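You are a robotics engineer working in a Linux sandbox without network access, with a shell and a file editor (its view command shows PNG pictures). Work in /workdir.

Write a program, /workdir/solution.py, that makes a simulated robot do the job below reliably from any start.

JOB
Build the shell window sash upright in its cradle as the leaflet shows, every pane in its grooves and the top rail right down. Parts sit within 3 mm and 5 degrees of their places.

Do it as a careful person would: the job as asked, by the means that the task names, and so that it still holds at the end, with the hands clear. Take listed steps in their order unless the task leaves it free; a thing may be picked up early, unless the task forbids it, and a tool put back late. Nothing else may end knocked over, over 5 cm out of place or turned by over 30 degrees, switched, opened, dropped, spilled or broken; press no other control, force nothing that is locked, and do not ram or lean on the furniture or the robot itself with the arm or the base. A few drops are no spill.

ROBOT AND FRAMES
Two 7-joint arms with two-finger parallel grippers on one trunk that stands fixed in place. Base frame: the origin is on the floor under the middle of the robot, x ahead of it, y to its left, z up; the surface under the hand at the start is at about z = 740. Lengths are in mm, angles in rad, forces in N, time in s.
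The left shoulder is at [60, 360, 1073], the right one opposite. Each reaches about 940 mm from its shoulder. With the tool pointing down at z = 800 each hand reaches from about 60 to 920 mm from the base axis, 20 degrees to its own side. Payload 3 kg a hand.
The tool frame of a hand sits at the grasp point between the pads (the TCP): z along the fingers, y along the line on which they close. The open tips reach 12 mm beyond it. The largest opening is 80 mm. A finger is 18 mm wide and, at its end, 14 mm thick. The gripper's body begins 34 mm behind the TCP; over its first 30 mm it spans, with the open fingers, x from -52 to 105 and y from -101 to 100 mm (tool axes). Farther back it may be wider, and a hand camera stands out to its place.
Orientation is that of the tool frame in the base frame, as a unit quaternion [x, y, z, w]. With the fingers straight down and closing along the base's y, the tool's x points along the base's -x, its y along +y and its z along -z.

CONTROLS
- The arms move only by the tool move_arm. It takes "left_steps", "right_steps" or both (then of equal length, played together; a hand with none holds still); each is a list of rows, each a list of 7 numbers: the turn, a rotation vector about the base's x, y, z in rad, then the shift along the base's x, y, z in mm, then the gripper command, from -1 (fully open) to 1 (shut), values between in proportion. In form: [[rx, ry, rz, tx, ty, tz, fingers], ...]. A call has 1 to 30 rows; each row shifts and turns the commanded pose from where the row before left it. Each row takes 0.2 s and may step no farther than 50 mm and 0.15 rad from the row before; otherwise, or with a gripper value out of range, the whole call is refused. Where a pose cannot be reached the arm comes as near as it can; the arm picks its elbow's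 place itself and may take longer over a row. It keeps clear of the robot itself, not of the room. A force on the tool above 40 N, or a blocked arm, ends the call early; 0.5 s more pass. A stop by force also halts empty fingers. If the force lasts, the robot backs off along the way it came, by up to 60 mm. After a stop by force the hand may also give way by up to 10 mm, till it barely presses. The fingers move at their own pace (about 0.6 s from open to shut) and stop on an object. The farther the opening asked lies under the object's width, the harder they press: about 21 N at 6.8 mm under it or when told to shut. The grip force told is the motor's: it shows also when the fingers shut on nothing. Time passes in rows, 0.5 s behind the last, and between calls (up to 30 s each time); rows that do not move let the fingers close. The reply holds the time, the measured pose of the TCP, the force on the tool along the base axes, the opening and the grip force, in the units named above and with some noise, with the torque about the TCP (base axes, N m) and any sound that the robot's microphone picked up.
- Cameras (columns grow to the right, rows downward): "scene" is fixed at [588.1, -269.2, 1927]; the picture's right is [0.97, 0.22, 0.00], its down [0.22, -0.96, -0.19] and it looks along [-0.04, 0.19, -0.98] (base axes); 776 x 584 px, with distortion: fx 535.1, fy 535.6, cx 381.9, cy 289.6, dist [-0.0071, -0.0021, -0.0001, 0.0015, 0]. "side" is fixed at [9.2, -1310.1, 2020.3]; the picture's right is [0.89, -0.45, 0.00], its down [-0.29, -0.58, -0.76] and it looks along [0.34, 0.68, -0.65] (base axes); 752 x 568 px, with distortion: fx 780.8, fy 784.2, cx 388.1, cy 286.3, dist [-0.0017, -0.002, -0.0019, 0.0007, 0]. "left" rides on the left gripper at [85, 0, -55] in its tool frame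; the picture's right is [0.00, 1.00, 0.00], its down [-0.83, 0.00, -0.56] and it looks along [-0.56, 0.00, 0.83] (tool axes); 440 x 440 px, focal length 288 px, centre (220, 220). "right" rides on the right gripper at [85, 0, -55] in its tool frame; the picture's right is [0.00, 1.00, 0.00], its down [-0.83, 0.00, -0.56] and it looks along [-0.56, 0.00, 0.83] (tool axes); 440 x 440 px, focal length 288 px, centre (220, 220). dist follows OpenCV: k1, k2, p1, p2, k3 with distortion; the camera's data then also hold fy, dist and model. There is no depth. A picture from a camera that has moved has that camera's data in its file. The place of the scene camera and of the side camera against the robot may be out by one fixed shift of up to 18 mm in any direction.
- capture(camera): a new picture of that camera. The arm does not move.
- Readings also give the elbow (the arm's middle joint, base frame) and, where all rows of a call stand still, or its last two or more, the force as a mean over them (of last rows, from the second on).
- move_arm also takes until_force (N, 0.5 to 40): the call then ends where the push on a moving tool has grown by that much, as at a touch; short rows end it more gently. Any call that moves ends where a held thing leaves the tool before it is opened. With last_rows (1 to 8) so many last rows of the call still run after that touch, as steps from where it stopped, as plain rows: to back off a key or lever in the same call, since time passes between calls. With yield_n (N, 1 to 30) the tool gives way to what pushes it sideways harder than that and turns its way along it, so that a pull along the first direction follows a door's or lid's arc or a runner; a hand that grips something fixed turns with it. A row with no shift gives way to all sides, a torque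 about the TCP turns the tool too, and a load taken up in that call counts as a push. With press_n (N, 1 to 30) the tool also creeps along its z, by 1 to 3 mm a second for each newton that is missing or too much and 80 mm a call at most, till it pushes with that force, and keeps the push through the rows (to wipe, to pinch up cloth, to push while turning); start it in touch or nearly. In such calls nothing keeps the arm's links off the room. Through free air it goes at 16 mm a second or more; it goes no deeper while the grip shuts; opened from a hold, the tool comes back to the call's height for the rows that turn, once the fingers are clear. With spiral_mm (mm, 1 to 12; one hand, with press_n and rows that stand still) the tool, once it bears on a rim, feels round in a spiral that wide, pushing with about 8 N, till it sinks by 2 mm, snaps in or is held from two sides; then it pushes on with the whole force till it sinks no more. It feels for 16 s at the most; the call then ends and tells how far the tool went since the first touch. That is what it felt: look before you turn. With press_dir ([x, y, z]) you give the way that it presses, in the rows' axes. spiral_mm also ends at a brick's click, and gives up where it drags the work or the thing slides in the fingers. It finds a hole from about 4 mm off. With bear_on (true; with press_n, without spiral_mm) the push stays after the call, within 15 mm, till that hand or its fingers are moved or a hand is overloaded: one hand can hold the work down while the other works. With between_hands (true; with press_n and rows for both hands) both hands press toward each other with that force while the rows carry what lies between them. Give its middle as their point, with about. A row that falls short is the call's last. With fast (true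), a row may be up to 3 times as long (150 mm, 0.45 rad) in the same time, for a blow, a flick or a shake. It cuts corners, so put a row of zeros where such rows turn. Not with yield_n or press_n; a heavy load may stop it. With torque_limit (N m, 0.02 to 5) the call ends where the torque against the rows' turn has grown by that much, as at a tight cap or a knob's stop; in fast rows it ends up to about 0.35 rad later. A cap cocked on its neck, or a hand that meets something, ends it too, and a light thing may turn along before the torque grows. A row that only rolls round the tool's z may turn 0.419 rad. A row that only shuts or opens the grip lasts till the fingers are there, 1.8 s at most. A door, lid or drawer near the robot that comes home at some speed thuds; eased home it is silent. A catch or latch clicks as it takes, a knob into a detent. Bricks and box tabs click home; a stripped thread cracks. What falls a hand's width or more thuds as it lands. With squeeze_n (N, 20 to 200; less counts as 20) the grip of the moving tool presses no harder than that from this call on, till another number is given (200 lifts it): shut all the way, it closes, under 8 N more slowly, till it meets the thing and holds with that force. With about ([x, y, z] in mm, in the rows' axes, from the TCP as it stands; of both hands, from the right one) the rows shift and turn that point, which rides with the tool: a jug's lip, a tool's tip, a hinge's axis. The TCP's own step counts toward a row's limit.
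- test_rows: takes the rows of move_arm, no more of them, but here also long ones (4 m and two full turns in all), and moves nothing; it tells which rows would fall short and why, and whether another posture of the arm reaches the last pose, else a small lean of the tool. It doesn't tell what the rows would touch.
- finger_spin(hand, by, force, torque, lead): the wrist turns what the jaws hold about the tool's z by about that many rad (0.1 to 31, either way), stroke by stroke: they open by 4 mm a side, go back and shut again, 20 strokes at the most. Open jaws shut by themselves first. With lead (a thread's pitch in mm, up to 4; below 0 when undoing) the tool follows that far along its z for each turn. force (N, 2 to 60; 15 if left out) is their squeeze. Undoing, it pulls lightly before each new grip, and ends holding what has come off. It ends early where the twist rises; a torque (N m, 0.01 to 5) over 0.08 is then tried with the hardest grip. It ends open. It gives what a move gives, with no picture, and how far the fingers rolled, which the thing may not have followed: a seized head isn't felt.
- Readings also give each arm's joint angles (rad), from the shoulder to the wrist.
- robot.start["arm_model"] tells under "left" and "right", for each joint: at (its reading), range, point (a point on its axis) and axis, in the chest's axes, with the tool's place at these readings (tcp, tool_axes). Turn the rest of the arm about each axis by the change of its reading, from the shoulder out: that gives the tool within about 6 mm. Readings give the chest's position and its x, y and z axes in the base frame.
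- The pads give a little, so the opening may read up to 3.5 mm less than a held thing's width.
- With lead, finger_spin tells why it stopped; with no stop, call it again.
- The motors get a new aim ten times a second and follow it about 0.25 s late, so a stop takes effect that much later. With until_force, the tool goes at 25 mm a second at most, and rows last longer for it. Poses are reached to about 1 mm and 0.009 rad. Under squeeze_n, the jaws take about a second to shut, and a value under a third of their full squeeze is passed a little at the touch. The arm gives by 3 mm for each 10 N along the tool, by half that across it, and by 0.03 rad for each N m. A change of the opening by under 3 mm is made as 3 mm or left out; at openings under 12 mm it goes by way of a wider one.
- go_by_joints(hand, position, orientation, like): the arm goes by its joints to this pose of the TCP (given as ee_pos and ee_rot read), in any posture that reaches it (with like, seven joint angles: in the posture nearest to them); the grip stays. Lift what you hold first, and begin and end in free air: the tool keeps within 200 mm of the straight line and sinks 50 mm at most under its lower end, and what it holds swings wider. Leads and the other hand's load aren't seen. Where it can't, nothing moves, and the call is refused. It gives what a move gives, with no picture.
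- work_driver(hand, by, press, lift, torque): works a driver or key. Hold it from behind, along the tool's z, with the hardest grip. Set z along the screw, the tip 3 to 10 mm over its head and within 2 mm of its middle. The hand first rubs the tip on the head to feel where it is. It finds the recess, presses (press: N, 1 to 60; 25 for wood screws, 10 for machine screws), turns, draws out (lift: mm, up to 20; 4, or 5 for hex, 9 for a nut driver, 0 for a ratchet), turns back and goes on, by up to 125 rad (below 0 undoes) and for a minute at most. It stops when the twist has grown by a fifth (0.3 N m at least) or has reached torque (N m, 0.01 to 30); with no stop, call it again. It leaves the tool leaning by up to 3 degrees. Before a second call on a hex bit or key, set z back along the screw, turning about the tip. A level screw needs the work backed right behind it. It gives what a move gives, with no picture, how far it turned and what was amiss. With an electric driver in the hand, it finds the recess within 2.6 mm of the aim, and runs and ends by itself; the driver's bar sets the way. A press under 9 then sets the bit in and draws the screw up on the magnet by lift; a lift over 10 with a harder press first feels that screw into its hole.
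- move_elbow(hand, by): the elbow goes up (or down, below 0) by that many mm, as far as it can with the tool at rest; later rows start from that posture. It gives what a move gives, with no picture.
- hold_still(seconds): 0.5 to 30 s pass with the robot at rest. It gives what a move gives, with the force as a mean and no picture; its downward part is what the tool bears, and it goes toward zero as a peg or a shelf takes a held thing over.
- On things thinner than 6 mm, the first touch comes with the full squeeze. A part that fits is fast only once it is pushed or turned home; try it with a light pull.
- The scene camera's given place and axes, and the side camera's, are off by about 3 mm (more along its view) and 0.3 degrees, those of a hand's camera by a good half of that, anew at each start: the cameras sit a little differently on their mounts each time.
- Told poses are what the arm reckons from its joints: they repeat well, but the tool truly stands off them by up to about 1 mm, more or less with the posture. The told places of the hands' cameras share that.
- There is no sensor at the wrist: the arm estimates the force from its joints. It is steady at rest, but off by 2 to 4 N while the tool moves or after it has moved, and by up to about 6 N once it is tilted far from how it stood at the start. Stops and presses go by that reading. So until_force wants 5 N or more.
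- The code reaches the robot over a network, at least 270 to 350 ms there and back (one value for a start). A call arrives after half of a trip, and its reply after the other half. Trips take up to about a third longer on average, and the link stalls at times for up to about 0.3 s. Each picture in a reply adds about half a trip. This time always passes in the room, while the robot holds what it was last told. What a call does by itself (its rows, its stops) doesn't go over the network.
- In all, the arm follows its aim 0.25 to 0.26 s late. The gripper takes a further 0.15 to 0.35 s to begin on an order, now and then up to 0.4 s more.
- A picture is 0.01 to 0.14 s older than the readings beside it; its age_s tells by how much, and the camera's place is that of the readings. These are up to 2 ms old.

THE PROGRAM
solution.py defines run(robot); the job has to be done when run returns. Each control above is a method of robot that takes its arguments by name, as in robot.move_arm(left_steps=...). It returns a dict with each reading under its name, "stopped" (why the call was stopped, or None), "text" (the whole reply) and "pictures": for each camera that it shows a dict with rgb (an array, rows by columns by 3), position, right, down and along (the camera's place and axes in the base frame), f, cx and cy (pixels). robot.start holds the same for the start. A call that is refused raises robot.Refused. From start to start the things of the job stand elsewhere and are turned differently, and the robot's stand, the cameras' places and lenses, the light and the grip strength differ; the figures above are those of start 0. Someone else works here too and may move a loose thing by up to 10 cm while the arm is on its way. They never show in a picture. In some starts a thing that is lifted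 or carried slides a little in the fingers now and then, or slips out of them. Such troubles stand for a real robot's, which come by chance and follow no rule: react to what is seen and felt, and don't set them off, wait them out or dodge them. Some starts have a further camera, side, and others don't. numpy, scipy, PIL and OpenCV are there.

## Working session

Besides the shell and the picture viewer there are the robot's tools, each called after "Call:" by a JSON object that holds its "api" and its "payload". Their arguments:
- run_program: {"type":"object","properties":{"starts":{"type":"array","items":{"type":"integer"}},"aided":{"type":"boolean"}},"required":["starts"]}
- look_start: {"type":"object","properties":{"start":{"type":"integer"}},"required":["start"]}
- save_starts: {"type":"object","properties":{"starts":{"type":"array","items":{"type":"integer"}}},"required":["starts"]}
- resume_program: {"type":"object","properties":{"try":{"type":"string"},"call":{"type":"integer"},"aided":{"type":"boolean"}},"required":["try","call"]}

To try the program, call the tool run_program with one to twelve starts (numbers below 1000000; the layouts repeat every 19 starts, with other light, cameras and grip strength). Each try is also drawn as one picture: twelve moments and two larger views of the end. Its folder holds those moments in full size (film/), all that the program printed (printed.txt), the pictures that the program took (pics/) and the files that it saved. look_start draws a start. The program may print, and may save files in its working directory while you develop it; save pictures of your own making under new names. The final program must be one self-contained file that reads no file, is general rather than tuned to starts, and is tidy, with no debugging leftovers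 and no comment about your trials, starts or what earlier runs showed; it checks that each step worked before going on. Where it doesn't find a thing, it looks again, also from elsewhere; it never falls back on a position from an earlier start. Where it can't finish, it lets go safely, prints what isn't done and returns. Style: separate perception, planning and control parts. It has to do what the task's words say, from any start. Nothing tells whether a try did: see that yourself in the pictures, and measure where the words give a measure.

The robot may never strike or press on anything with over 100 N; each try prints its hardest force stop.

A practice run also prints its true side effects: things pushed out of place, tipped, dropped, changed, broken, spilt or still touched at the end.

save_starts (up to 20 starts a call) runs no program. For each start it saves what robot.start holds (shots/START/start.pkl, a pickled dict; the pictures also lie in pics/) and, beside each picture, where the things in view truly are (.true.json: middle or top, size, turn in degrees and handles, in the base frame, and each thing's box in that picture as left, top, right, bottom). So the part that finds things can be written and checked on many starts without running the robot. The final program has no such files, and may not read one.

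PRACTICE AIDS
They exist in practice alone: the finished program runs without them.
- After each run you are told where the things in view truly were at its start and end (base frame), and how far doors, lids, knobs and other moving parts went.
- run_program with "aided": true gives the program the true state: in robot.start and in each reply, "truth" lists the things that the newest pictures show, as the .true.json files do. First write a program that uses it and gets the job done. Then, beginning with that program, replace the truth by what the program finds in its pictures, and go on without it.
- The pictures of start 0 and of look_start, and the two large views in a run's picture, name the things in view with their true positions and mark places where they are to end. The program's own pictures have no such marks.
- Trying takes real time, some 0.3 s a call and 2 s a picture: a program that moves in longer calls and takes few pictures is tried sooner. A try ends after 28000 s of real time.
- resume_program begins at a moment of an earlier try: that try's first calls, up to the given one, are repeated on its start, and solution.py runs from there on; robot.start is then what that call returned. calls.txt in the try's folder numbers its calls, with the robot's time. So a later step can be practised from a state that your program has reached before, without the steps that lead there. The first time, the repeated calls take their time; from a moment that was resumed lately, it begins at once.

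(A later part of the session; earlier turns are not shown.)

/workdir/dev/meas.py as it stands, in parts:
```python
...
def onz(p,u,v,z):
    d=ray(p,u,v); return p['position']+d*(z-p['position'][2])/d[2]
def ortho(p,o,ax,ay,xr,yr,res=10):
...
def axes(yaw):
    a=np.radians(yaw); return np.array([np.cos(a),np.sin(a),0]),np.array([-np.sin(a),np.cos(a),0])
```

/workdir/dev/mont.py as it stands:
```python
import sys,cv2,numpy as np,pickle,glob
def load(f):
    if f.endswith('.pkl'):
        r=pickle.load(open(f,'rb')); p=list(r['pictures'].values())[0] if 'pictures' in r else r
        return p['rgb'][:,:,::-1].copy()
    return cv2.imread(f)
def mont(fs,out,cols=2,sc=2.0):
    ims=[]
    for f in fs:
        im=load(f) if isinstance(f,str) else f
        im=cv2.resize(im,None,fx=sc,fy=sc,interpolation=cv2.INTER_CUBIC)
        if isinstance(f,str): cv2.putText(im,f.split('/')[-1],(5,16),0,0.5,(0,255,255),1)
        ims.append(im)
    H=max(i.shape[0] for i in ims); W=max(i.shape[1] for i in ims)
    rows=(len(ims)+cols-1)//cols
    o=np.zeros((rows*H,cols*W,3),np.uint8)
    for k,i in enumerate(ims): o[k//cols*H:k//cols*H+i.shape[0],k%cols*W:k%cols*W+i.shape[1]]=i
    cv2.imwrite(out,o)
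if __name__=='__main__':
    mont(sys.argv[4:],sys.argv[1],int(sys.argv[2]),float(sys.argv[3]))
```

View /workdir/v/a.png

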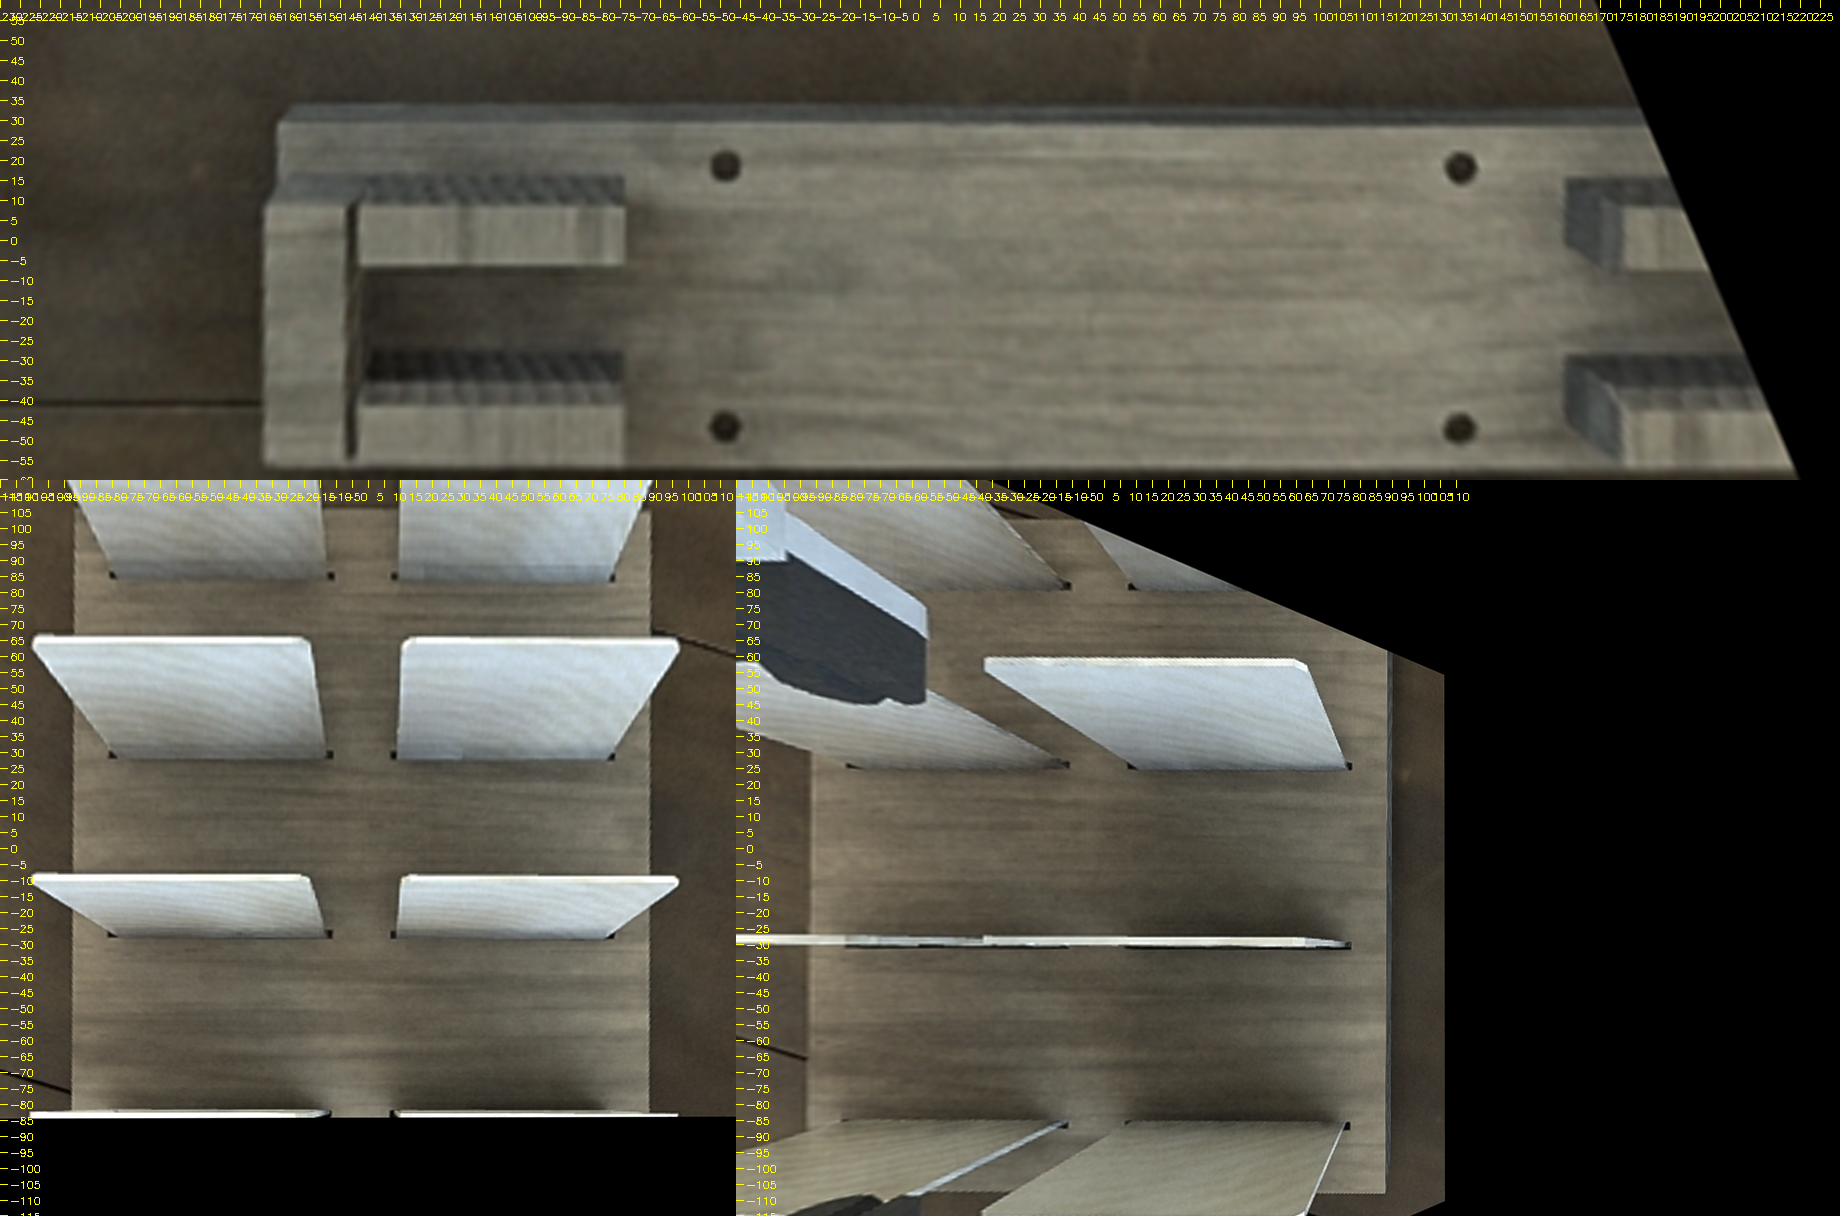

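```bash
mkdir -p /workdir/src; cd /workdir; cat > src/00_head.py <<'EOF'
"""Builds the shell window sash in its cradle.

The order is the leaflet's: bottom rail, stiles, mullions, lower panes, short
bars, upper panes, top rail.  Lengths are in mm, angles in rad, and a pose is
a 4 x 4 matrix.  The parts of the file:

  geometry    poses, and the shapes of the parts and of the hand
  perception  finds things in pictures and fits their shapes to edges
  planning    arm kinematics, clearance, grips and paths
  control     moves the arms and works through the job, checking each step
"""
import itertools

import cv2
import numpy as np
from scipy.spatial import ConvexHull, cKDTree
from scipy.spatial.transform import Rotation

EOF
cat > src/10_geometry.py <<'EOF'

# =============================================================================
# Geometry
# =============================================================================

TABLE = 740.0
SIGNS = (-1, 1)
deg = np.radians


def shift(x=0.0, y=0.0, z=0.0):
    pose = np.eye(4)
    pose[:3, 3] = x, y, z
    return pose


def turn(x=0.0, y=0.0, z=0.0):
    """The pose that turns by this rotation vector."""
    pose = np.eye(4)
    pose[:3, :3] = cv2.Rodrigues(np.array([x, y, z], float))[0]
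    return pose


def twist(six):
    return shift(*six[:3]) @ turn(*six[3:])


def inverse(pose):
    back = np.eye(4)
    back[:3, :3] = pose[:3, :3].T
    back[:3, 3] = -pose[:3, :3].T @ pose[:3, 3]
    return back


def apply(pose, points):
    return np.asarray(points, float) @ pose[:3, :3].T + pose[:3, 3]


def rotvec(matrix):
    return Rotation.from_matrix(matrix[:3, :3]).as_rotvec()


def difference(pose, other):
    """Shift and turn from one pose to the other, in the first one's axes."""
    step = inverse(pose) @ other
    return np.r_[step[:3, 3], rotvec(step)]


def heading(pose):
    return np.arctan2(pose[1, 0], pose[0, 0])


def wrap(angle):
    return (angle + np.pi) % (2 * np.pi) - np.pi


def corners(xs, ys, zs):
    return np.array(list(itertools.product(xs, ys, zs)), float)


def box(x, y, z):
    return corners((-x, x), (-y, y), (-z, z))


def chain(points):
    return list(zip(points[:-1], points[1:]))


def ring(points):
    return chain(list(points) + [points[0]])


def rectangle(xs, ys, z):
    return ring([(xs[0], ys[0], z), (xs[1], ys[0], z), (xs[1], ys[1], z), (xs[0], ys[1], z)])


def mirrored(things, axes):
    """The point lists together with their mirror images along the named axes."""
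    things = [np.array(thing, float) for thing in things]
    for name in axes:
        flip = np.array([-1.0 if name == axis else 1.0 for axis in "xyz"])
        things += [thing * flip for thing in things]
    return things


def box_edges(xs, ys, zs):
    posts = [((x, y, zs[0]), (x, y, zs[1])) for x in xs for y in ys]
    return rectangle(xs, ys, zs[0]) + rectangle(xs, ys, zs[1]) + posts


class Shape:
    """A thing as convex solids (its bulk) and line segments (its visible edges)."""

    def __init__(self, solids, edges=(), spacing=1.2):
        self.solids = [np.array(solid, float) for solid in solids]
        self.planes = [np.unique(ConvexHull(solid).equations.round(6), axis=0) for solid in self.solids]
        self.corners = np.vstack(self.solids)
        self.low, self.high = self.corners.min(0), self.corners.max(0)
        points, tangents = [np.zeros((0, 3))], [np.zeros((0, 3))]
        for start, end in np.array(edges, float):
            length = np.linalg.norm(end - start)
            count = max(1, int(length / spacing))
            points.append(start + np.outer((np.arange(count) + 0.5) / count, end - start))
            tangents.append(np.tile((end - start) / length, (count, 1)))
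        self.points, self.tangents = np.vstack(points), np.vstack(tangents)

    def distance(self, points):
        """About how far points, given in the shape's frame, lie outside it."""
        return np.min([(points @ p[:, :3].T + p[:, 3]).max(1) for p in self.planes], axis=0)

    def hides(self, eye, points):
        """Which of the points lie behind the shape as seen from the eye."""
        hidden = np.zeros(len(points), bool)
        rays = points - eye
        for planes in self.planes:
            height = planes[:, :3] @ eye + planes[:, 3] + 0.08
            slope = rays @ planes[:, :3].T
            slope[np.abs(slope) < 1e-9] = 1e-9
            meet = -height / slope
            enter = np.where(slope < 0, meet, 0).max(1)
            leave = np.where(slope > 0, meet, 1).min(1)
            hidden |= np.maximum(enter, 0) < np.minimum(leave, 1)
        return hidden


# A wooden part's frame: x along it, y across its grooves, z out of a grooved face.
RAIL_HALF = (176.0, 13.0, 14.0)
UPRIGHT_HALF = 93.5
SHOULDER = 66.5
PANE_HALF = 33.0
SLOTS = (-156.0, -75.5, 0.0, 75.5, 156.0)


def rail_shape(mullion=75.5, stile=156.0, short=4.8, long=9.8, across=6.3, mouth=2.5):
    x, y, z = RAIL_HALF
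    stops = [short, mullion - short, mullion + short, stile - long, stile + long, x]
    edges = [((0, y, z), (x, y, z)), ((x, y, 0), (x, y, z)), ((x, mouth, z), (x, y, z))]
    edges += [((a, mouth, z), (b, mouth, z)) for a, b in zip(stops[::2], stops[1::2])]
    edges += [((a, across, z), (b, across, z)) for a, b in zip([0] + stops[1:-1:2], stops[::2])]
    edges += [((a, mouth, z), (a, across, z)) for a in stops[:-1]]
    return Shape([box(x, y, z)], mirrored(edges, "xyz"), 1.5)


def upright_shape(y, z, tenon_z, tenon_y=6.0, shoulder=SHOULDER, taper=6.0, lead=2.5, groove=1.5, flare=3.6):
    neck, tip_y, tip_z = UPRIGHT_HALF - taper, tenon_y - lead, tenon_z - lead
    edges = chain([(0, y, z), (shoulder, y, z), (shoulder, y, 0)])
    edges += chain([(0, groove, z), (shoulder - 7, groove, z), (shoulder, flare, z), (shoulder, y, z)])
    edges += chain([(shoulder, tenon_y, tenon_z), (neck, tenon_y, tenon_z), (UPRIGHT_HALF, tip_y, tip_z)])
    edges += chain([(UPRIGHT_HALF, 0, tip_z), (UPRIGHT_HALF, tip_y, tip_z), (UPRIGHT_HALF, tip_y, 0)])
    core = np.vstack([box(neck, tenon_y, tenon_z), box(UPRIGHT_HALF, tip_y, tip_z)])
    return Shape([box(shoulder, y, z), core], mirrored(edges, "xyz"))


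def bar_shape(x=29.4, y=10.0, z=7.0, mouth=3.0):
    edges = chain([(0, y, z), (x, y, z), (x, y, 0)]) + chain([(0, mouth, z), (x, mouth, z), (x, y, z)])
    return Shape([box(x, y, z), box(32.6, 1.0, 3.5)], mirrored(edges, "xyz"), 0.9)


def pane_shape(half=PANE_HALF, y=0.6, clip=1.6):
    """A pane's frame: x and z along its edges, y out of its face."""
    outline = [(0, y, half), (half - clip, y, half), (half, y, half - clip), (half, y, 0)]
    return Shape([np.vstack(mirrored([outline], "xyz"))], mirrored(chain(outline), "xyz"))


def cradle_shape(x=199.0, y=43.0, floor=14.0, top=34.0, stop=176.5, cheek=116.0, gap=13.4, outer=30.0, lead=3.2):
    """The cradle's frame: on the table under its middle, x along it."""
    edges = chain([(0, y, floor), (x, y, floor), (x, 0, floor)]) + chain([(0, y, 0), (x, y, 0), (x, 0, 0)])
    edges += [((x, y, 0), (x, y, floor))]
    edges += chain([(x, 0, top), (x, outer, top), (stop + lead, outer, top), (stop + lead, 0, top)])
    edges += rectangle((cheek, stop), (gap + lead, outer), top)
    edges += chain([(x, outer, top), (x, outer, floor), (cheek, outer, floor), (cheek, outer, top)])
    edges += chain([(cheek, outer, floor), (cheek, gap, floor), (cheek, gap, top - 5), (stop, gap, top - 5)])
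    cheeks = np.vstack([corners((cheek, stop), (gap, outer), (floor, top - 5)),
                        corners((cheek, stop), (gap + lead, outer), (top,))])
    ends = np.vstack([corners((stop, x), (-outer, outer), (floor, top - 5)),
                      corners((stop + lead, x), (-outer, outer), (top,))])
    solids = [corners((-x, x), (-y, y), (0, floor))] + mirrored([cheeks], "xy") + mirrored([ends], "x")
    return Shape(solids, mirrored(edges, "xy"), 1.5)


def rack_shape(x=90.0, y=106.0, top=20.0):
    """The rack's frame: on the table under its middle, x along its slots."""
    spans = (-x, x), (-y, y), (0, top)
    return Shape([corners(*spans)], box_edges(*spans), 2.0)


SHAPES = {
    "rail": rail_shape(),
    "stile": upright_shape(13.0, 13.0, 9.4),
    "mullion": upright_shape(10.0, 8.0, 4.4),
    "bar": bar_shape(),
    "pane": pane_shape(),
    "cradle": cradle_shape(),
    "rack": rack_shape(),
}
RACK_SLOTS = [shift(x, y, 6.0 + PANE_HALF) for x in (-44, 44) for y in (-84, -28, 28, 84)]


def fingers_shape(opening):
    """Both fingers in the tool frame, a little oversized."""
    inner = opening / 2
    tip = corners((-9.5, 9.5), (inner, inner + 14), (-2.5, 12.5))
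    stem = np.vstack([corners((-10, 10), (inner + 7, inner + 14), (-2,)),
                      corners((-11, 11), (inner + 14, inner + 27), (-16, -36))])
    root = corners((-11, 11), (inner, inner + 27), (-21, -36))
    return Shape(mirrored([tip, stem, root], "y"))

EOF
cat > src/20_fit.py <<'EOF'

# =============================================================================
# Perception: pictures and the fitting of shapes to their edges
# =============================================================================

CAMERA_IN_TOOL = shift(85, 0, -55) @ turn(y=-np.arctan2(0.5607, 0.828)) @ turn(z=np.pi / 2)


class View:
    """A picture, the pose of its camera, and what stands in front of the lens."""

    def __init__(self, picture, mount=np.eye(4), opening=None):
        told = np.eye(4)
        told[:3] = np.column_stack([picture[key] for key in ("right", "down", "along", "position")])
        told[:3, :3] = Rotation.from_matrix(told[:3, :3]).as_matrix()
        self.pose = told @ mount
        self.tool = told @ inverse(CAMERA_IN_TOOL)
        self.eye = self.pose[:3, 3]
        self.focal = np.array([picture["f"], picture.get("fy", picture["f"])])
        self.centre = np.array([picture["cx"], picture["cy"]]) - 0.5
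        self.rgb = picture["rgb"].astype(np.float32)
        self.smooth = cv2.GaussianBlur(self.rgb, (0, 0), 0.6)
        self.size = np.array(self.rgb.shape[1::-1])
        self.screens = [] if opening is None else [(fingers_shape(opening), self.tool)]

    def project(self, points):
        local = apply(inverse(self.pose), points)
        return local[..., :2] / np.maximum(local[..., 2:], 1.0) * self.focal + self.centre

    def rays(self, pixels):
        flat = (np.asarray(pixels, float) - self.centre) / self.focal
        return np.concatenate([flat, np.ones_like(flat[..., :1])], -1) @ self.pose[:3, :3].T

    def on_level(self, pixels, z):
        rays = self.rays(pixels)
        return self.eye + rays * ((z - self.eye[2]) / np.minimum(rays[..., 2:], -1e-3))

    def sees(self, points, screens=(), border=3):
        """Which points are in the picture and behind none of the (shape, pose) screens."""
        pixels = self.project(points)
        seen = ((pixels > border) & (pixels < self.size - 1 - border)).all(1)
        seen &= (points - self.eye) @ self.pose[:3, 2] > 10
        for shape, pose in list(screens) + self.screens:
            if seen.any():
                back = inverse(pose)
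                seen[seen] = ~shape.hides(apply(back, self.eye), apply(back, points[seen]))
        return seen

    def sample(self, image, pixels):
        pixels = pixels.astype(np.float32)
        return cv2.remap(image, pixels[..., 0], pixels[..., 1], cv2.INTER_LINEAR, borderMode=cv2.BORDER_REPLICATE)


class Probes:
    """Short scans across the edges that a shape at a pose should show in a view."""

    STEP = 0.5

    def __init__(self, shape, pose, view, screens, reach):
        points = apply(pose, shape.points)
        keep = np.flatnonzero(view.sees(points, [(shape, pose)] + list(screens)))
        pixels = view.project(points[keep])
        along = view.project(points[keep] + 0.2 * shape.tangents[keep] @ pose[:3, :3].T) - pixels
        along /= np.linalg.norm(along, axis=1, keepdims=True) + 1e-9
        normals = along[:, ::-1] * (1, -1)
        chosen = self.uncrowded(pixels, normals)
        self.local, self.pixels, self.normals = shape.points[keep][chosen], pixels[chosen], normals[chosen]
        self.count = len(chosen)
        self.offsets = np.arange(-reach, reach + 0.01, self.STEP)
        self.slopes = np.zeros((self.count, 6))
        self.strength = np.zeros((self.count, len(self.offsets)), np.float32)
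        if self.count:
            for axis, size in enumerate((0.1, 0.1, 0.1, 0.001, 0.001, 0.001)):
                moved = view.project(apply(pose @ twist(np.eye(6)[axis] * size), self.local))
                self.slopes[:, axis] = ((moved - self.pixels) * self.normals).sum(1) / size
            self.strength = self.scan(view, along[chosen])

    @staticmethod
    def uncrowded(pixels, normals):
        """Spread out probes that have no second edge running close beside them."""
        if not len(pixels):
            return np.zeros(0, int)
        first, second = cKDTree(pixels).query_pairs(3.0, output_type="ndarray").T
        gap = np.abs(((pixels[first] - pixels[second]) * normals[first]).sum(1))
        close = (gap > 0.8) & (gap < 2.2) & (np.abs((normals[first] * normals[second]).sum(1)) > 0.9)
        free = np.setdiff1d(np.arange(len(pixels)), np.r_[first[close], second[close]])
        return free[np.unique((pixels[free] / 2.5).astype(int), axis=0, return_index=True)[1]]

    def scan(self, view, along):
        """The relative change of colour across the edge, at each offset."""
        steps = np.arange(-2, len(self.offsets) + 2) * self.STEP + self.offsets[0]
        line = self.pixels[:, None] + steps[:, None] * self.normals[:, None]
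        colour = sum(view.sample(view.smooth, line + side * along[:, None]) for side in (-1.2, 0, 1.2)) / 3
        change = np.linalg.norm(colour[:, 3:-1] - colour[:, 1:-3], axis=2)
        return change / (0.25 * cv2.blur(colour.mean(2), (9, 1))[:, 2:-2] + 25)


class Fit:
    """Where a shape was found, and how well the pictures bear that out."""

    def __init__(self, pose, support=0.0, count=0, spread=None):
        self.pose, self.support, self.count, self.spread = pose, support, count, spread

    def good(self, support=0.55, count=25):
        return self.support >= support and self.count >= count


def edge_peaks(strength):
    """Edge candidates along the scans: their weights and their sub-step offsets."""
    left, middle, right = strength[:, :-2], strength[:, 1:-1], strength[:, 2:]
    nearby = cv2.dilate(strength, np.ones((1, 11), np.uint8))[:, 1:-1]
    peak = (middle > left) & (middle >= right) & (middle > 0.055) & (middle > 0.4 * nearby)
    weight = np.where(peak, middle / (middle + 0.12), 0).astype(np.float32)
    fraction = np.where(peak, 0.5 * (left - right) / np.minimum(left - 2 * middle + right, -1e-6), 0)
    return np.pad(weight, ((0, 0), (1, 1))), np.pad(fraction, ((0, 0), (1, 1)))


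def best_shift(slopes, weight, sigma):
    """Searches, coarse to fine, for the change of pose that puts most probes on edges."""
    rng = np.random.default_rng(0)
    some = rng.permutation(len(slopes))[:400]
    slopes, weight = slopes[some], weight[some]
    middle, rows = weight.shape[1] // 2, np.arange(len(some))
    pixel = 1 / (np.sqrt((slopes ** 2).mean(0)) + 1e-6)
    tries = np.vstack([np.zeros(6), rng.normal(size=(3000, 6)) * sigma * 1.3])
    for blur in (2.5, 1.6, 1.0, 0.7):
        taps = np.exp(-0.5 * (np.arange(-12, 13) * Probes.STEP / blur) ** 2)
        padded = np.pad(weight, ((0, 0), (12, 12)))
        field = np.max([tap * padded[:, k:k + weight.shape[1]] for k, tap in enumerate(taps)], axis=0)
        index = np.clip(np.rint(tries @ slopes.T / Probes.STEP).astype(int) + middle, 0, 2 * middle)
        score = field[rows, index].mean(1) - 0.002 * ((tries / (sigma + 1e-9)) ** 2).sum(1)
        best = tries[np.argsort(-score)[:60]]
        jitter = rng.normal(size=(1200, 6)) * np.minimum(0.5 * sigma, 0.5 * blur * pixel)
        tries = np.vstack([best, np.repeat(best, 20, axis=0) + jitter])
    return best[0]


def match_edges(probes):
    """The offset of the nearest edge at each probe, and its weight (0 for none)."""
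    weight, fraction = edge_peaks(np.vstack([p.strength for p in probes]))
    offsets = probes[0].offsets
    pick = (weight * np.exp(-0.5 * (offsets / 1.3) ** 2)).argmax(1)
    rows = np.arange(len(pick))
    return offsets[pick] + fraction[rows, pick] * Probes.STEP, weight[rows, pick]


def fit_shape(shape, guess, sigma, views, screens=(), search=True):
    """Fits a shape to edges.  sigma: how far off the guess may be, in its own axes (mm, degrees)."""
    sigma = np.r_[sigma[:3], deg(sigma[3:])].astype(float)

    def probe(pose, reach):
        return [Probes(shape, pose, view, screens, reach) for view in views]

    pose = guess
    probes = probe(pose, 3)
    if sum(p.count for p in probes) < 8:
        return Fit(guess)
    if search:
        swing = np.sqrt(((np.vstack([p.slopes for p in probes]) * sigma) ** 2).sum(1))
        probes = probe(pose, int(np.clip(3 * np.percentile(swing, 90), 4, 45)))
        weight = edge_peaks(np.vstack([p.strength for p in probes]))[0]
        pose = pose @ twist(best_shift(np.vstack([p.slopes for p in probes]), weight, sigma))
    prior = np.diag(1 / (sigma + 1e-6) ** 2)
    for scale in (1.2, 0.8, 0.6, 0.5, 0.5):
        probes = probe(pose, 4)
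        slopes = np.vstack([p.slopes for p in probes])
        if len(slopes) < 8:
            return Fit(guess)
        miss, weight = match_edges(probes)
        trust = 0.5 * weight / (1 + (miss / scale) ** 2) ** 2
        normal = slopes.T @ (slopes * trust[:, None]) + prior
        pose = pose @ twist(np.linalg.solve(normal, slopes.T @ (trust * miss) - prior @ difference(guess, pose)))
    support = np.mean((weight > 0) & (np.abs(miss) < 0.9))
    return Fit(pose, support, len(slopes), np.sqrt(np.diag(np.linalg.inv(normal))))

EOF
cat > dev/util.py <<'EOF'
import pickle,glob,numpy as np,cv2,sys,json
sys.path.insert(0,'/workdir/dev')
from mont import mont
def load_src(upto='99'):
    ns={}
    for f in sorted(glob.glob('/workdir/src/*.py')):
        if f.split('/')[-1][:2]<=upto: exec(compile(open(f).read(),f,'exec'),ns)
    return ns
def cap(run,n):
    r=pickle.load(open(glob.glob(f'/workdir/runs/{run}*/cap_{n:03d}*')[0],'rb')); return list(r['pictures'].values())[0]
def overlay(S,view,items,sc=2,screens=()):
    im=cv2.resize(view.rgb[:,:,::-1].astype('u1'),None,fx=sc,fy=sc,interpolation=cv2.INTER_CUBIC)
    for shape,pose in items:
        p=S['Probes'](shape,pose,view,list(screens)+[i for i in items if i[1] is not pose],4)
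        if not p.count: continue
        miss,w=S['match_edges']([p])
        for q,m,ww in zip(p.pixels,miss,w):
            c=(0,255,0) if ww>0 and abs(m)<0.9 else (0,0,255)
            cv2.circle(im,tuple(np.rint(((q+0.5)*sc-0.5)*16).astype(int)),12,c,-1,cv2.LINE_AA,4)
    return im
EOF
cat > dev/t1.py <<'EOF'
from util import *
S=load_src(); globals().update(S)
import time
def P(x,y,z,yaw): return shift(x,y,z)@turn(z=deg(yaw))
things={'rail':(P(663,-50,754,-88),[0,1,2,3]),'cradle':(P(582,0,740,90),[3,4,5,1,2]),'stile':(P(484,-345,753,101),[6,7,8]),'mullion':(P(586,-380,748,115),[9,10,11]),'bar':(P(768,-224,747,8),[12,13])}
ims=[]
for k,(g,ns) in things.items():
    vs=[View(cap('003',n),opening=80) for n in ns]
    t=time.time(); f=fit_shape(SHAPES[k],g,(3,3,1,0,0,1.5),vs)
    print(k,f.pose[:3,3].round(2),np.degrees(heading(f.pose)).round(2),f.support,f.count,f.spread.round(3),time.time()-t)
    for v in vs:
        f1=fit_shape(SHAPES[k],f.pose,(2,2,0,0,0,1),[v]); print('   ',f1.pose[:3,3].round(2),np.degrees(heading(f1.pose)).round(2),round(f1.support,2),f1.count)
    ims.append(overlay(S,vs[1],[(SHAPES[k],fit_shape(SHAPES[k],f.pose,(2,2,1,0,0,1),[vs[1]]).pose)]))
mont(ims,'/workdir/v/a.png',3,0.7)
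EOF
cd dev; python3 t1.py
```

```text
rail [661.43 -50.95 755.86] -87.65 0.823076923076923 1820 [0.229 0.044 0.059 0.    0.    0.   ] 0.17990708351135254
    [661.98 -48.95 755.86] -87.79 0.98 357
    [661.33 -49.64 755.86] -87.76 0.98 528
    [661.5  -50.35 755.86] -87.71 0.96 460
    [661.76 -48.82 755.86] -87.93 0.83 459
cradle [5.8099e+02 5.0000e-01 7.4218e+02] 90.16 0.42940199335548174 2408 [0.05  0.071 0.07  0.    0.    0.001] 0.2516810894012451
    [582.37   2.05 742.18] 89.95 0.71 602
    [5.8165e+02 5.7000e-01 7.4218e+02] 89.92 0.67 767
    [5.8333e+02 4.4000e-01 7.4218e+02] 90.04 0.62 521
    [5.8109e+02 5.0000e-01 7.4218e+02] 89.92 1.0 91
    [580.84   1.75 742.18] 89.94 0.78 409
stile [ 483.53 -343.13  752.62] 100.4 0.7299319727891157 1470 [0.18  0.056 0.107 0.    0.    0.001] 0.10729598999023438
    [ 483.24 -343.48  752.62] 100.33 0.72 420
    [ 484.21 -345.91  752.62] 100.37 0.68 417
    [ 483.44 -342.95  752.62] 100.4 0.92 622
mullion [ 585.96 -379.11  747.55] 114.46 0.8301886792452831 1325 [0.171 0.055 0.112 0.    0.    0.001] 0.09936833381652832
    [ 585.86 -379.14  747.55] 114.44 0.9 372
    [ 586.63 -380.29  747.55] 114.51 0.73 378
    [ 585.43 -377.99  747.55] 114.45 0.93 577
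bar [ 776.13 -224.23  746.14] 7.05 0.6092362344582594 563 [0.134 0.042 0.135 0.    0.    0.002] 0.06940078735351562
    [ 776.14 -224.22  746.14] 7.02 0.63 205
    [ 776.24 -224.22  746.14] 7.05 0.6 361
```

```bash
cd /workdir/dev; cat > ba.py <<'EOF'
from util import *
import inspect
S=load_src(); globals().update(S)
class Raw:
    def __init__(s,solids,edges=(),spacing=1.2): s.edges=np.array(edges,float)
def raw(fn,kw):
    S['Shape']=Raw; r=fn(**kw).edges; S['Shape']=Shape; return r
def defaults(fn): return {k:v.default for k,v in inspect.signature(fn).parameters.items() if v.default is not inspect._empty}
def ba(things,pics,opening=80,iters=8,viewsig=0.3,mount=np.eye(4)):
    # things: name -> dict(fn,kw,pose,sig,views)
    vt={n:np.zeros(3) for n in pics}
    for it in range(iters):
        names=[('m',i) for i in range(6)]; sig=[3,3,3,.005,.005,.005]; cur=list(difference(np.eye(4),mount))
        for n in pics:
            names+=[('v',n,i) for i in range(3)]; sig+=[viewsig]*3; cur+=list(vt[n])
        for k,t in things.items():
            names+=[('p',k,i) for i in range(6)]; sig+=list(np.r_[t['sig'][:3],deg(t['sig'][3:])]+1e-6); cur+=list(difference(t.setdefault('p0',t['pose']),t['pose']))
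            t.setdefault('kw0',dict(t['kw']))
            for a in t['kw']:
                names.append(('d',k,a)); sig.append(0.01 if a in t.get('fixed',()) else 1.5); cur.append(t['kw'][a]-t['kw0'][a])
        idx={n:i for i,n in enumerate(names)}; sig=np.array(sig); A=np.diag(1/sig**2); b=-np.array(cur)/sig**2; sup=[]
        for k,t in things.items():
            sh=t['fn'](**t['kw']); E=raw(t['fn'],t['kw'])
            dE={a:(raw(t['fn'],{**t['kw'],a:t['kw'][a]+0.01})-E)/0.01 for a in t['kw']}
            for n in t['views']:
                def mk(m,dv):
                    pc=dict(pics[n]); pc['position']=pc['position']+dv; return View(pc,m,opening)
                v=mk(mount,vt[n]); pose=t['pose']
                pr=Probes(sh,pose,v,t.get('screens',[]),6)
                if pr.count<5: continue
                wgt,fr=edge_peaks(pr.strength); sc=max(1.0,4-it*0.8)
                pick=(wgt*np.exp(-0.5*(pr.offsets/sc)**2)).argmax(1); rows=np.arange(pr.count)
                miss=pr.offsets[pick]+fr[rows,pick]*0.5; w=wgt[rows,pick]
                sup.append(np.mean((w>0)&(abs(miss)<0.6)))
                tr=0.5*w/(1+(miss/(sc*0.6))**2)**2
                d=E[:,1]-E[:,0]; tt=np.clip(((pr.local[:,None]-E[:,0])*d).sum(2)/(d*d).sum(1),0,1)
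                e=np.linalg.norm(E[:,0]+tt[...,None]*d-pr.local[:,None],axis=2).argmin(1); tt=tt[rows,e][:,None]
                J=np.zeros((pr.count,len(names))); W=apply(pose,pr.local)
                dn=lambda vv,X:((vv.project(X)-pr.pixels)*pr.normals).sum(1)
                for i in range(6):
                    h=0.01 if i<3 else 1e-4
                    J[:,idx[('m',i)]]=dn(mk(mount@twist(np.eye(6)[i]*h),vt[n]),W)/h
                    J[:,idx[('p',k,i)]]=pr.slopes[:,i]
                for i in range(3): J[:,idx[('v',n,i)]]=dn(v,W-np.eye(3)[i]*0.01)/0.01
                for a in t['kw']:
                    J[:,idx[('d',k,a)]]=dn(v,apply(pose,pr.local+0.01*(dE[a][e,0]*(1-tt)+dE[a][e,1]*tt)))/0.01
                A+=J.T@(J*tr[:,None]); b+=J.T@(tr*miss)
        x=np.linalg.solve(A,b); sd=np.sqrt(np.diag(np.linalg.inv(A)))
        mount=mount@twist(x[:6])
        for n in pics: vt[n]=vt[n]+x[[idx[('v',n,i)] for i in range(3)]]
        for k,t in things.items():
            t['pose']=t['pose']@twist(x[[idx[('p',k,i)] for i in range(6)]])
            for a in t['kw']: t['kw'][a]+=x[idx[('d',k,a)]]
        print(it,np.mean(sup).round(3),difference(np.eye(4),mount).round(4))
    for k,t in things.items():
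        print(k,t['pose'][:3,3].round(2).tolist(),np.degrees(rotvec(t['pose'])).round(2),{a:(round(float(v),2),round(float(sd[idx[('d',k,a)]]),2)) for a,v in t['kw'].items()})
    print({n:v.round(2).tolist() for n,v in vt.items()})
    return mount
def P(x,y,z,yaw): return shift(x,y,z)@turn(z=deg(yaw))
if __name__=='__main__':
    sg=np.array([3,3,0.1,0,0,2.])
    things={'rail':dict(fn=rail_shape,kw=defaults(rail_shape),pose=P(662.5,-50,754,-87.7),sig=sg,views=[0,1,2,3]),
    'cradle':dict(fn=cradle_shape,kw={**defaults(cradle_shape),'floor':15.,'top':35.},pose=P(582,1,740,90),sig=sg,views=[3,4,5,1,2,20]),
    'stile':dict(fn=upright_shape,kw=dict(y=13.,z=13.,tenon_z=9.4,**defaults(upright_shape)),fixed=('y','z'),pose=P(484,-344.5,753,100.4),sig=sg,views=[6,7,8]),
    'mullion':dict(fn=upright_shape,kw=dict(y=10.,z=8.,tenon_z=4.4,**defaults(upright_shape)),fixed=('y','z'),pose=P(586,-379.5,748,114.5),sig=sg,views=[9,10,11]),
    'bar':dict(fn=bar_shape,kw=defaults(bar_shape),fixed=('y','z'),pose=P(776.1,-224.2,747,7),sig=sg,views=[12,13])}
    pics={n:cap('003',n) for n in range(14)}; pics[20]=pickle.load(open('../shots/0/start.pkl','rb'))['pictures']['right']
    m=ba(things,pics,iters=10); np.save('mount0_right.npy',m)
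    mont([overlay(S,View(pics[n],m,80),[(things[k]['fn'](**things[k]['kw']),things[k]['pose'])]) for k,n in [('rail',1),('cradle',3),('cradle',5),('stile',7),('mullion',9),('bar',13)]],'/workdir/v/a.png',3,0.65)
EOF
python3 ba.py
```

```text
0 0.335 [-3.7800e-01 -7.6400e-02  1.2047e+00  2.3000e-03 -9.0000e-04 -1.4000e-03]
1 0.793 [-6.2500e-01 -1.8280e-01  1.4795e+00  2.5000e-03 -7.0000e-04 -1.7000e-03]
2 0.841 [-7.2680e-01 -1.3470e-01  1.5165e+00  2.8000e-03 -7.0000e-04 -1.5000e-03]
3 0.86 [-7.5750e-01 -9.1300e-02  1.5613e+00  3.0000e-03 -8.0000e-04 -1.6000e-03]
4 0.865 [-7.8770e-01 -1.3760e-01  1.6348e+00  2.7000e-03 -8.0000e-04 -2.1000e-03]
5 0.868 [-8.0960e-01 -1.8420e-01  1.7043e+00  2.4000e-03 -8.0000e-04 -2.6000e-03]
6 0.877 [-8.217e-01 -2.318e-01  1.780e+00  1.900e-03 -8.000e-04 -2.900e-03]
7 0.901 [-8.3780e-01 -2.6560e-01  1.8165e+00  1.6000e-03 -7.0000e-04 -3.1000e-03]
8 0.912 [-8.5060e-01 -2.8380e-01  1.8316e+00  1.5000e-03 -6.0000e-04 -3.3000e-03]
9 0.917 [-8.5880e-01 -2.9040e-01  1.8407e+00  1.4000e-03 -5.0000e-04 -3.3000e-03]
rail [661.86, -49.82, 754.0] [  0.    -0.   -87.56] {'mullion': (76.04, 0.21), 'stile': (156.95, 0.19), 'short': (4.6, 0.14), 'long': (9.67, 0.17), 'across': (6.06, 0.07), 'mouth': (2.56, 0.03)}
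cradle [582.1, 0.41, 740.03] [ 0.    0.   90.05] {'x': (198.2, 0.31), 'y': (42.42, 0.07), 'floor': (14.64, 0.16), 'top': (35.09, 0.14), 'stop': (176.66, 0.3), 'cheek': (115.32, 0.28), 'gap': (13.24, 0.05), 'outer': (29.88, 0.06), 'lead': (2.95, 0.06)}
stile [483.33, -345.03, 753.0] [ -0.    -0.   100.56] {'y': (13.0, 0.01), 'z': (13.0, 0.01), 'tenon_z': (9.8, 0.13), 'tenon_y': (6.08, 0.06), 'shoulder': (66.39, 0.13), 'taper': (6.05, 0.44), 'lead': (2.41, 0.16), 'groove': (1.58, 0.04), 'flare': (3.72, 0.23)}
mullion [585.73, -379.75, 747.99] [ -0.    -0.   114.59] {'y': (10.0, 0.01), 'z': (8.0, 0.01), 'tenon_z': (4.77, 0.14), 'tenon_y': (6.12, 0.06), 'shoulder': (66.43, 0.15), 'taper': (6.05, 0.51), 'lead': (2.41, 0.19), 'groove': (1.61, 0.04), 'flare': (3.63, 0.22)}
bar [775.75, -224.34, 746.98] [0.   0.   7.21] {'x': (29.67, 0.1), 'y': (10.0, 0.01), 'z': (7.0, 0.01), 'mouth': (2.58, 0.04)}
{0: [-0.16, 0.08, -0.1], 1: [-0.03, -0.04, -0.24], 2: [-0.13, -0.01, -0.27], 3: [-0.11, -0.12, 0.21], 4: [0.19, 0.0, -0.06], 5: [-0.02, -0.02, 0.02], 6: [-0.07, 0.02, 0.07], 7: [-0.05, 0.03, -0.19], 8: [0.12, -0.04, 0.12], 9: [-0.12, -0.04, 0.07], 10: [0.04, -0.1, -0.03], 11: [0.08, 0.15, 0.07], 12: [-0.05, 0.06, -0.0], 13: [0.05, -0.06, 0.16], 20: [0.27, 0.1, 0.15]}
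```

View /workdir/v/a.png

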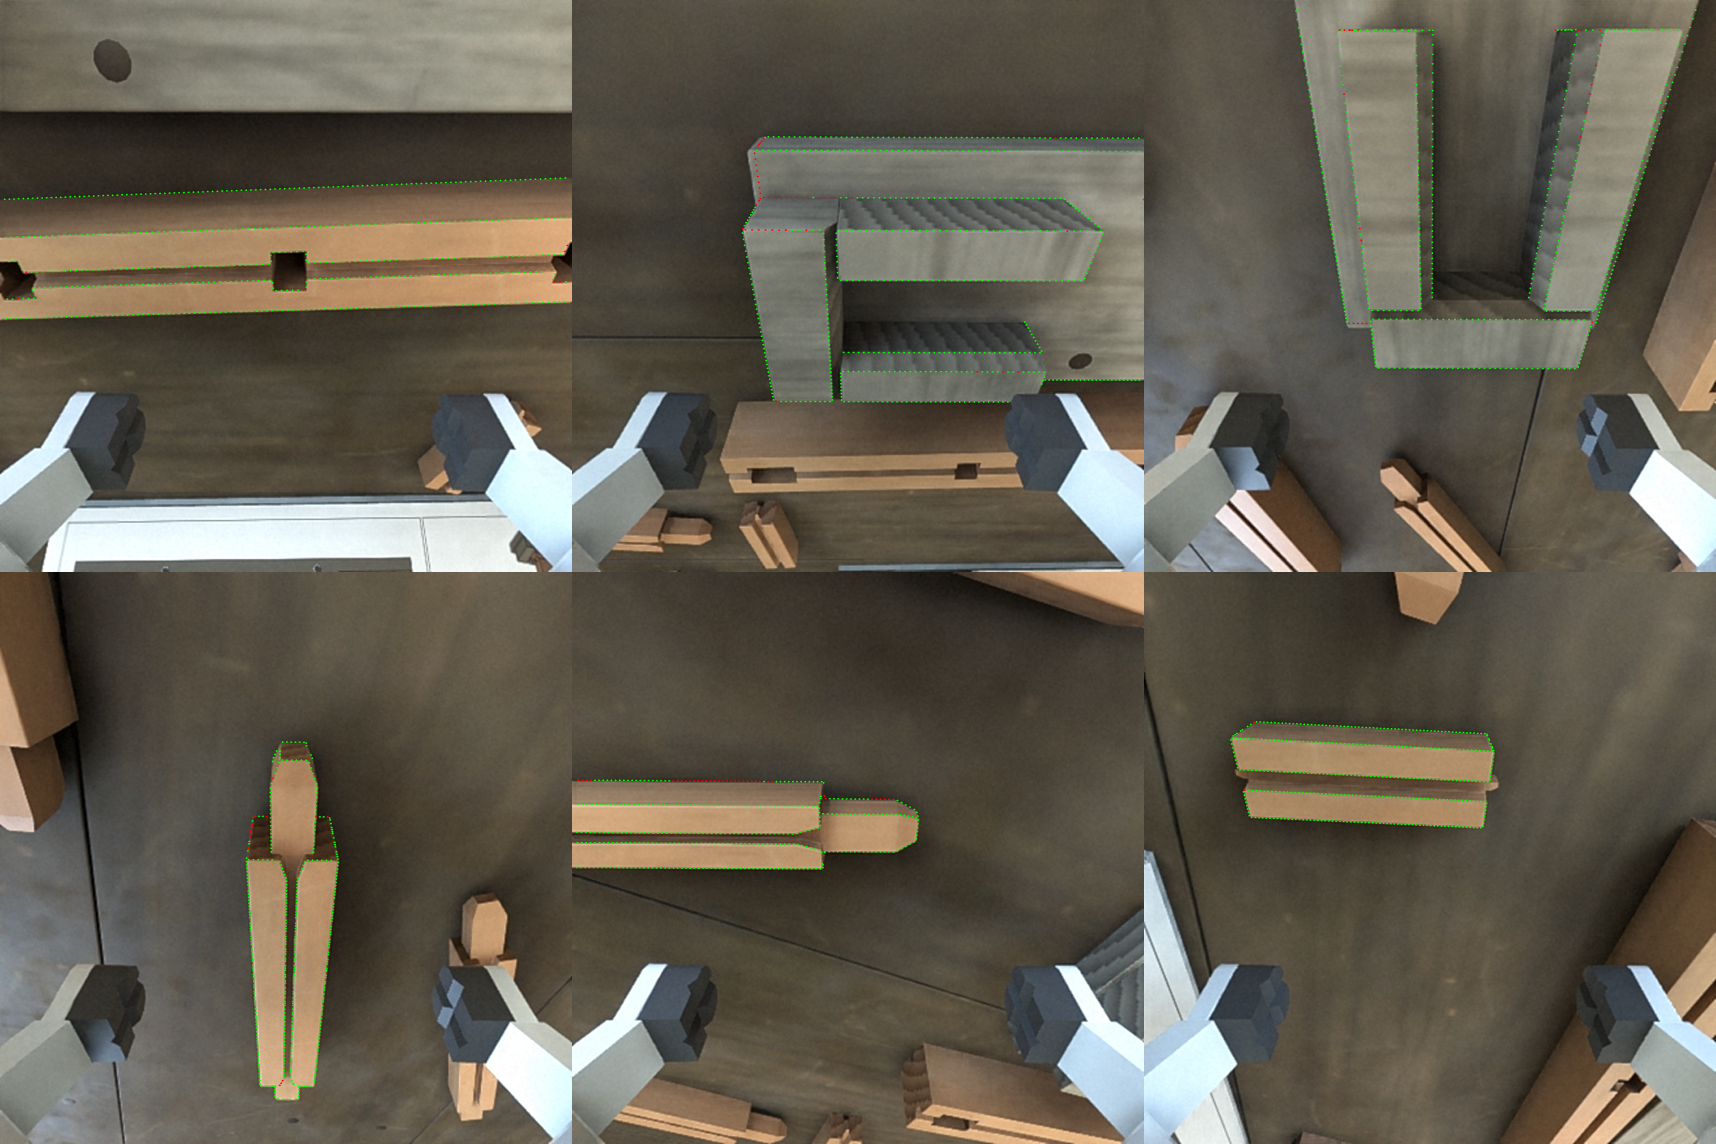

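```bash
cd /workdir; python3 - <<'EOF'
import re
s=open('src/10_geometry.py').read()
s=s.replace('SHOULDER = 66.5','SHOULDER = 66.4').replace('SLOTS = (-156.0, -75.5, 0.0, 75.5, 156.0)','SLOTS = (-157.0, -76.0, 0.0, 76.0, 157.0)')
s=s.replace('mullion=75.5, stile=156.0, short=4.8, long=9.8, across=6.3, mouth=2.5','mullion=76.0, stile=157.0, short=4.7, long=9.7, across=6.1, mouth=2.55')
s=s.replace('tenon_y=6.0, shoulder=SHOULDER, taper=6.0, lead=2.5, groove=1.5, flare=3.6','tenon_y=6.05, shoulder=SHOULDER, taper=6.0, lead=2.4, groove=1.6, flare=3.7')
s=s.replace('x=29.4, y=10.0, z=7.0, mouth=3.0','x=29.7, y=10.0, z=7.0, mouth=2.6')
s=s.replace('x=199.0, y=43.0, floor=14.0, top=34.0, stop=176.5, cheek=116.0, gap=13.4, outer=30.0, lead=3.2','x=198.5, y=42.5, floor=15.0, top=35.0, stop=176.6, cheek=115.4, gap=13.3, outer=30.0, lead=3.0')
s=s.replace('upright_shape(13.0, 13.0, 9.4)','upright_shape(13.0, 13.0, 9.7)').replace('upright_shape(10.0, 8.0, 4.4)','upright_shape(10.0, 8.0, 4.7)')
open('src/10_geometry.py','w').write(s)
EOF
cd dev; cat > t2.py <<'EOF'
from util import *
S=load_src(); globals().update(S)
m=np.load('mount0_right.npy')
ims=[]
for run,n,w,(x0,y0) in [('003',11,79.9,(5,290)),('003',22,0,(120,290)),('004',6,19.7,(90,290))]:
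    v=View(cap(run,n),m)
    sc=6
    im=cv2.resize(v.rgb[y0:y0+125,x0:x0+110,::-1].astype('u1'),None,fx=sc,fy=sc,interpolation=cv2.INTER_CUBIC)
    im=np.clip((im/255.)**0.6*255,0,255).astype('u1')
    for y in (0,9,14):
      for z in (-2,0,12):
        for x in (9,-9):
            q=v.project(apply(v.tool,[[x,-(w/2+y),z]]))[0]; q=(q-(x0,y0)+0.5)*sc-0.5
            cv2.circle(im,tuple(np.rint(q).astype(int)),2,(0,255,0) if x>0 else (0,0,255),-1)
    ims.append(im)
mont(ims,'/workdir/v/a.png',3,0.9)
EOF
python3 t2.py
```

```text
(no output)
```

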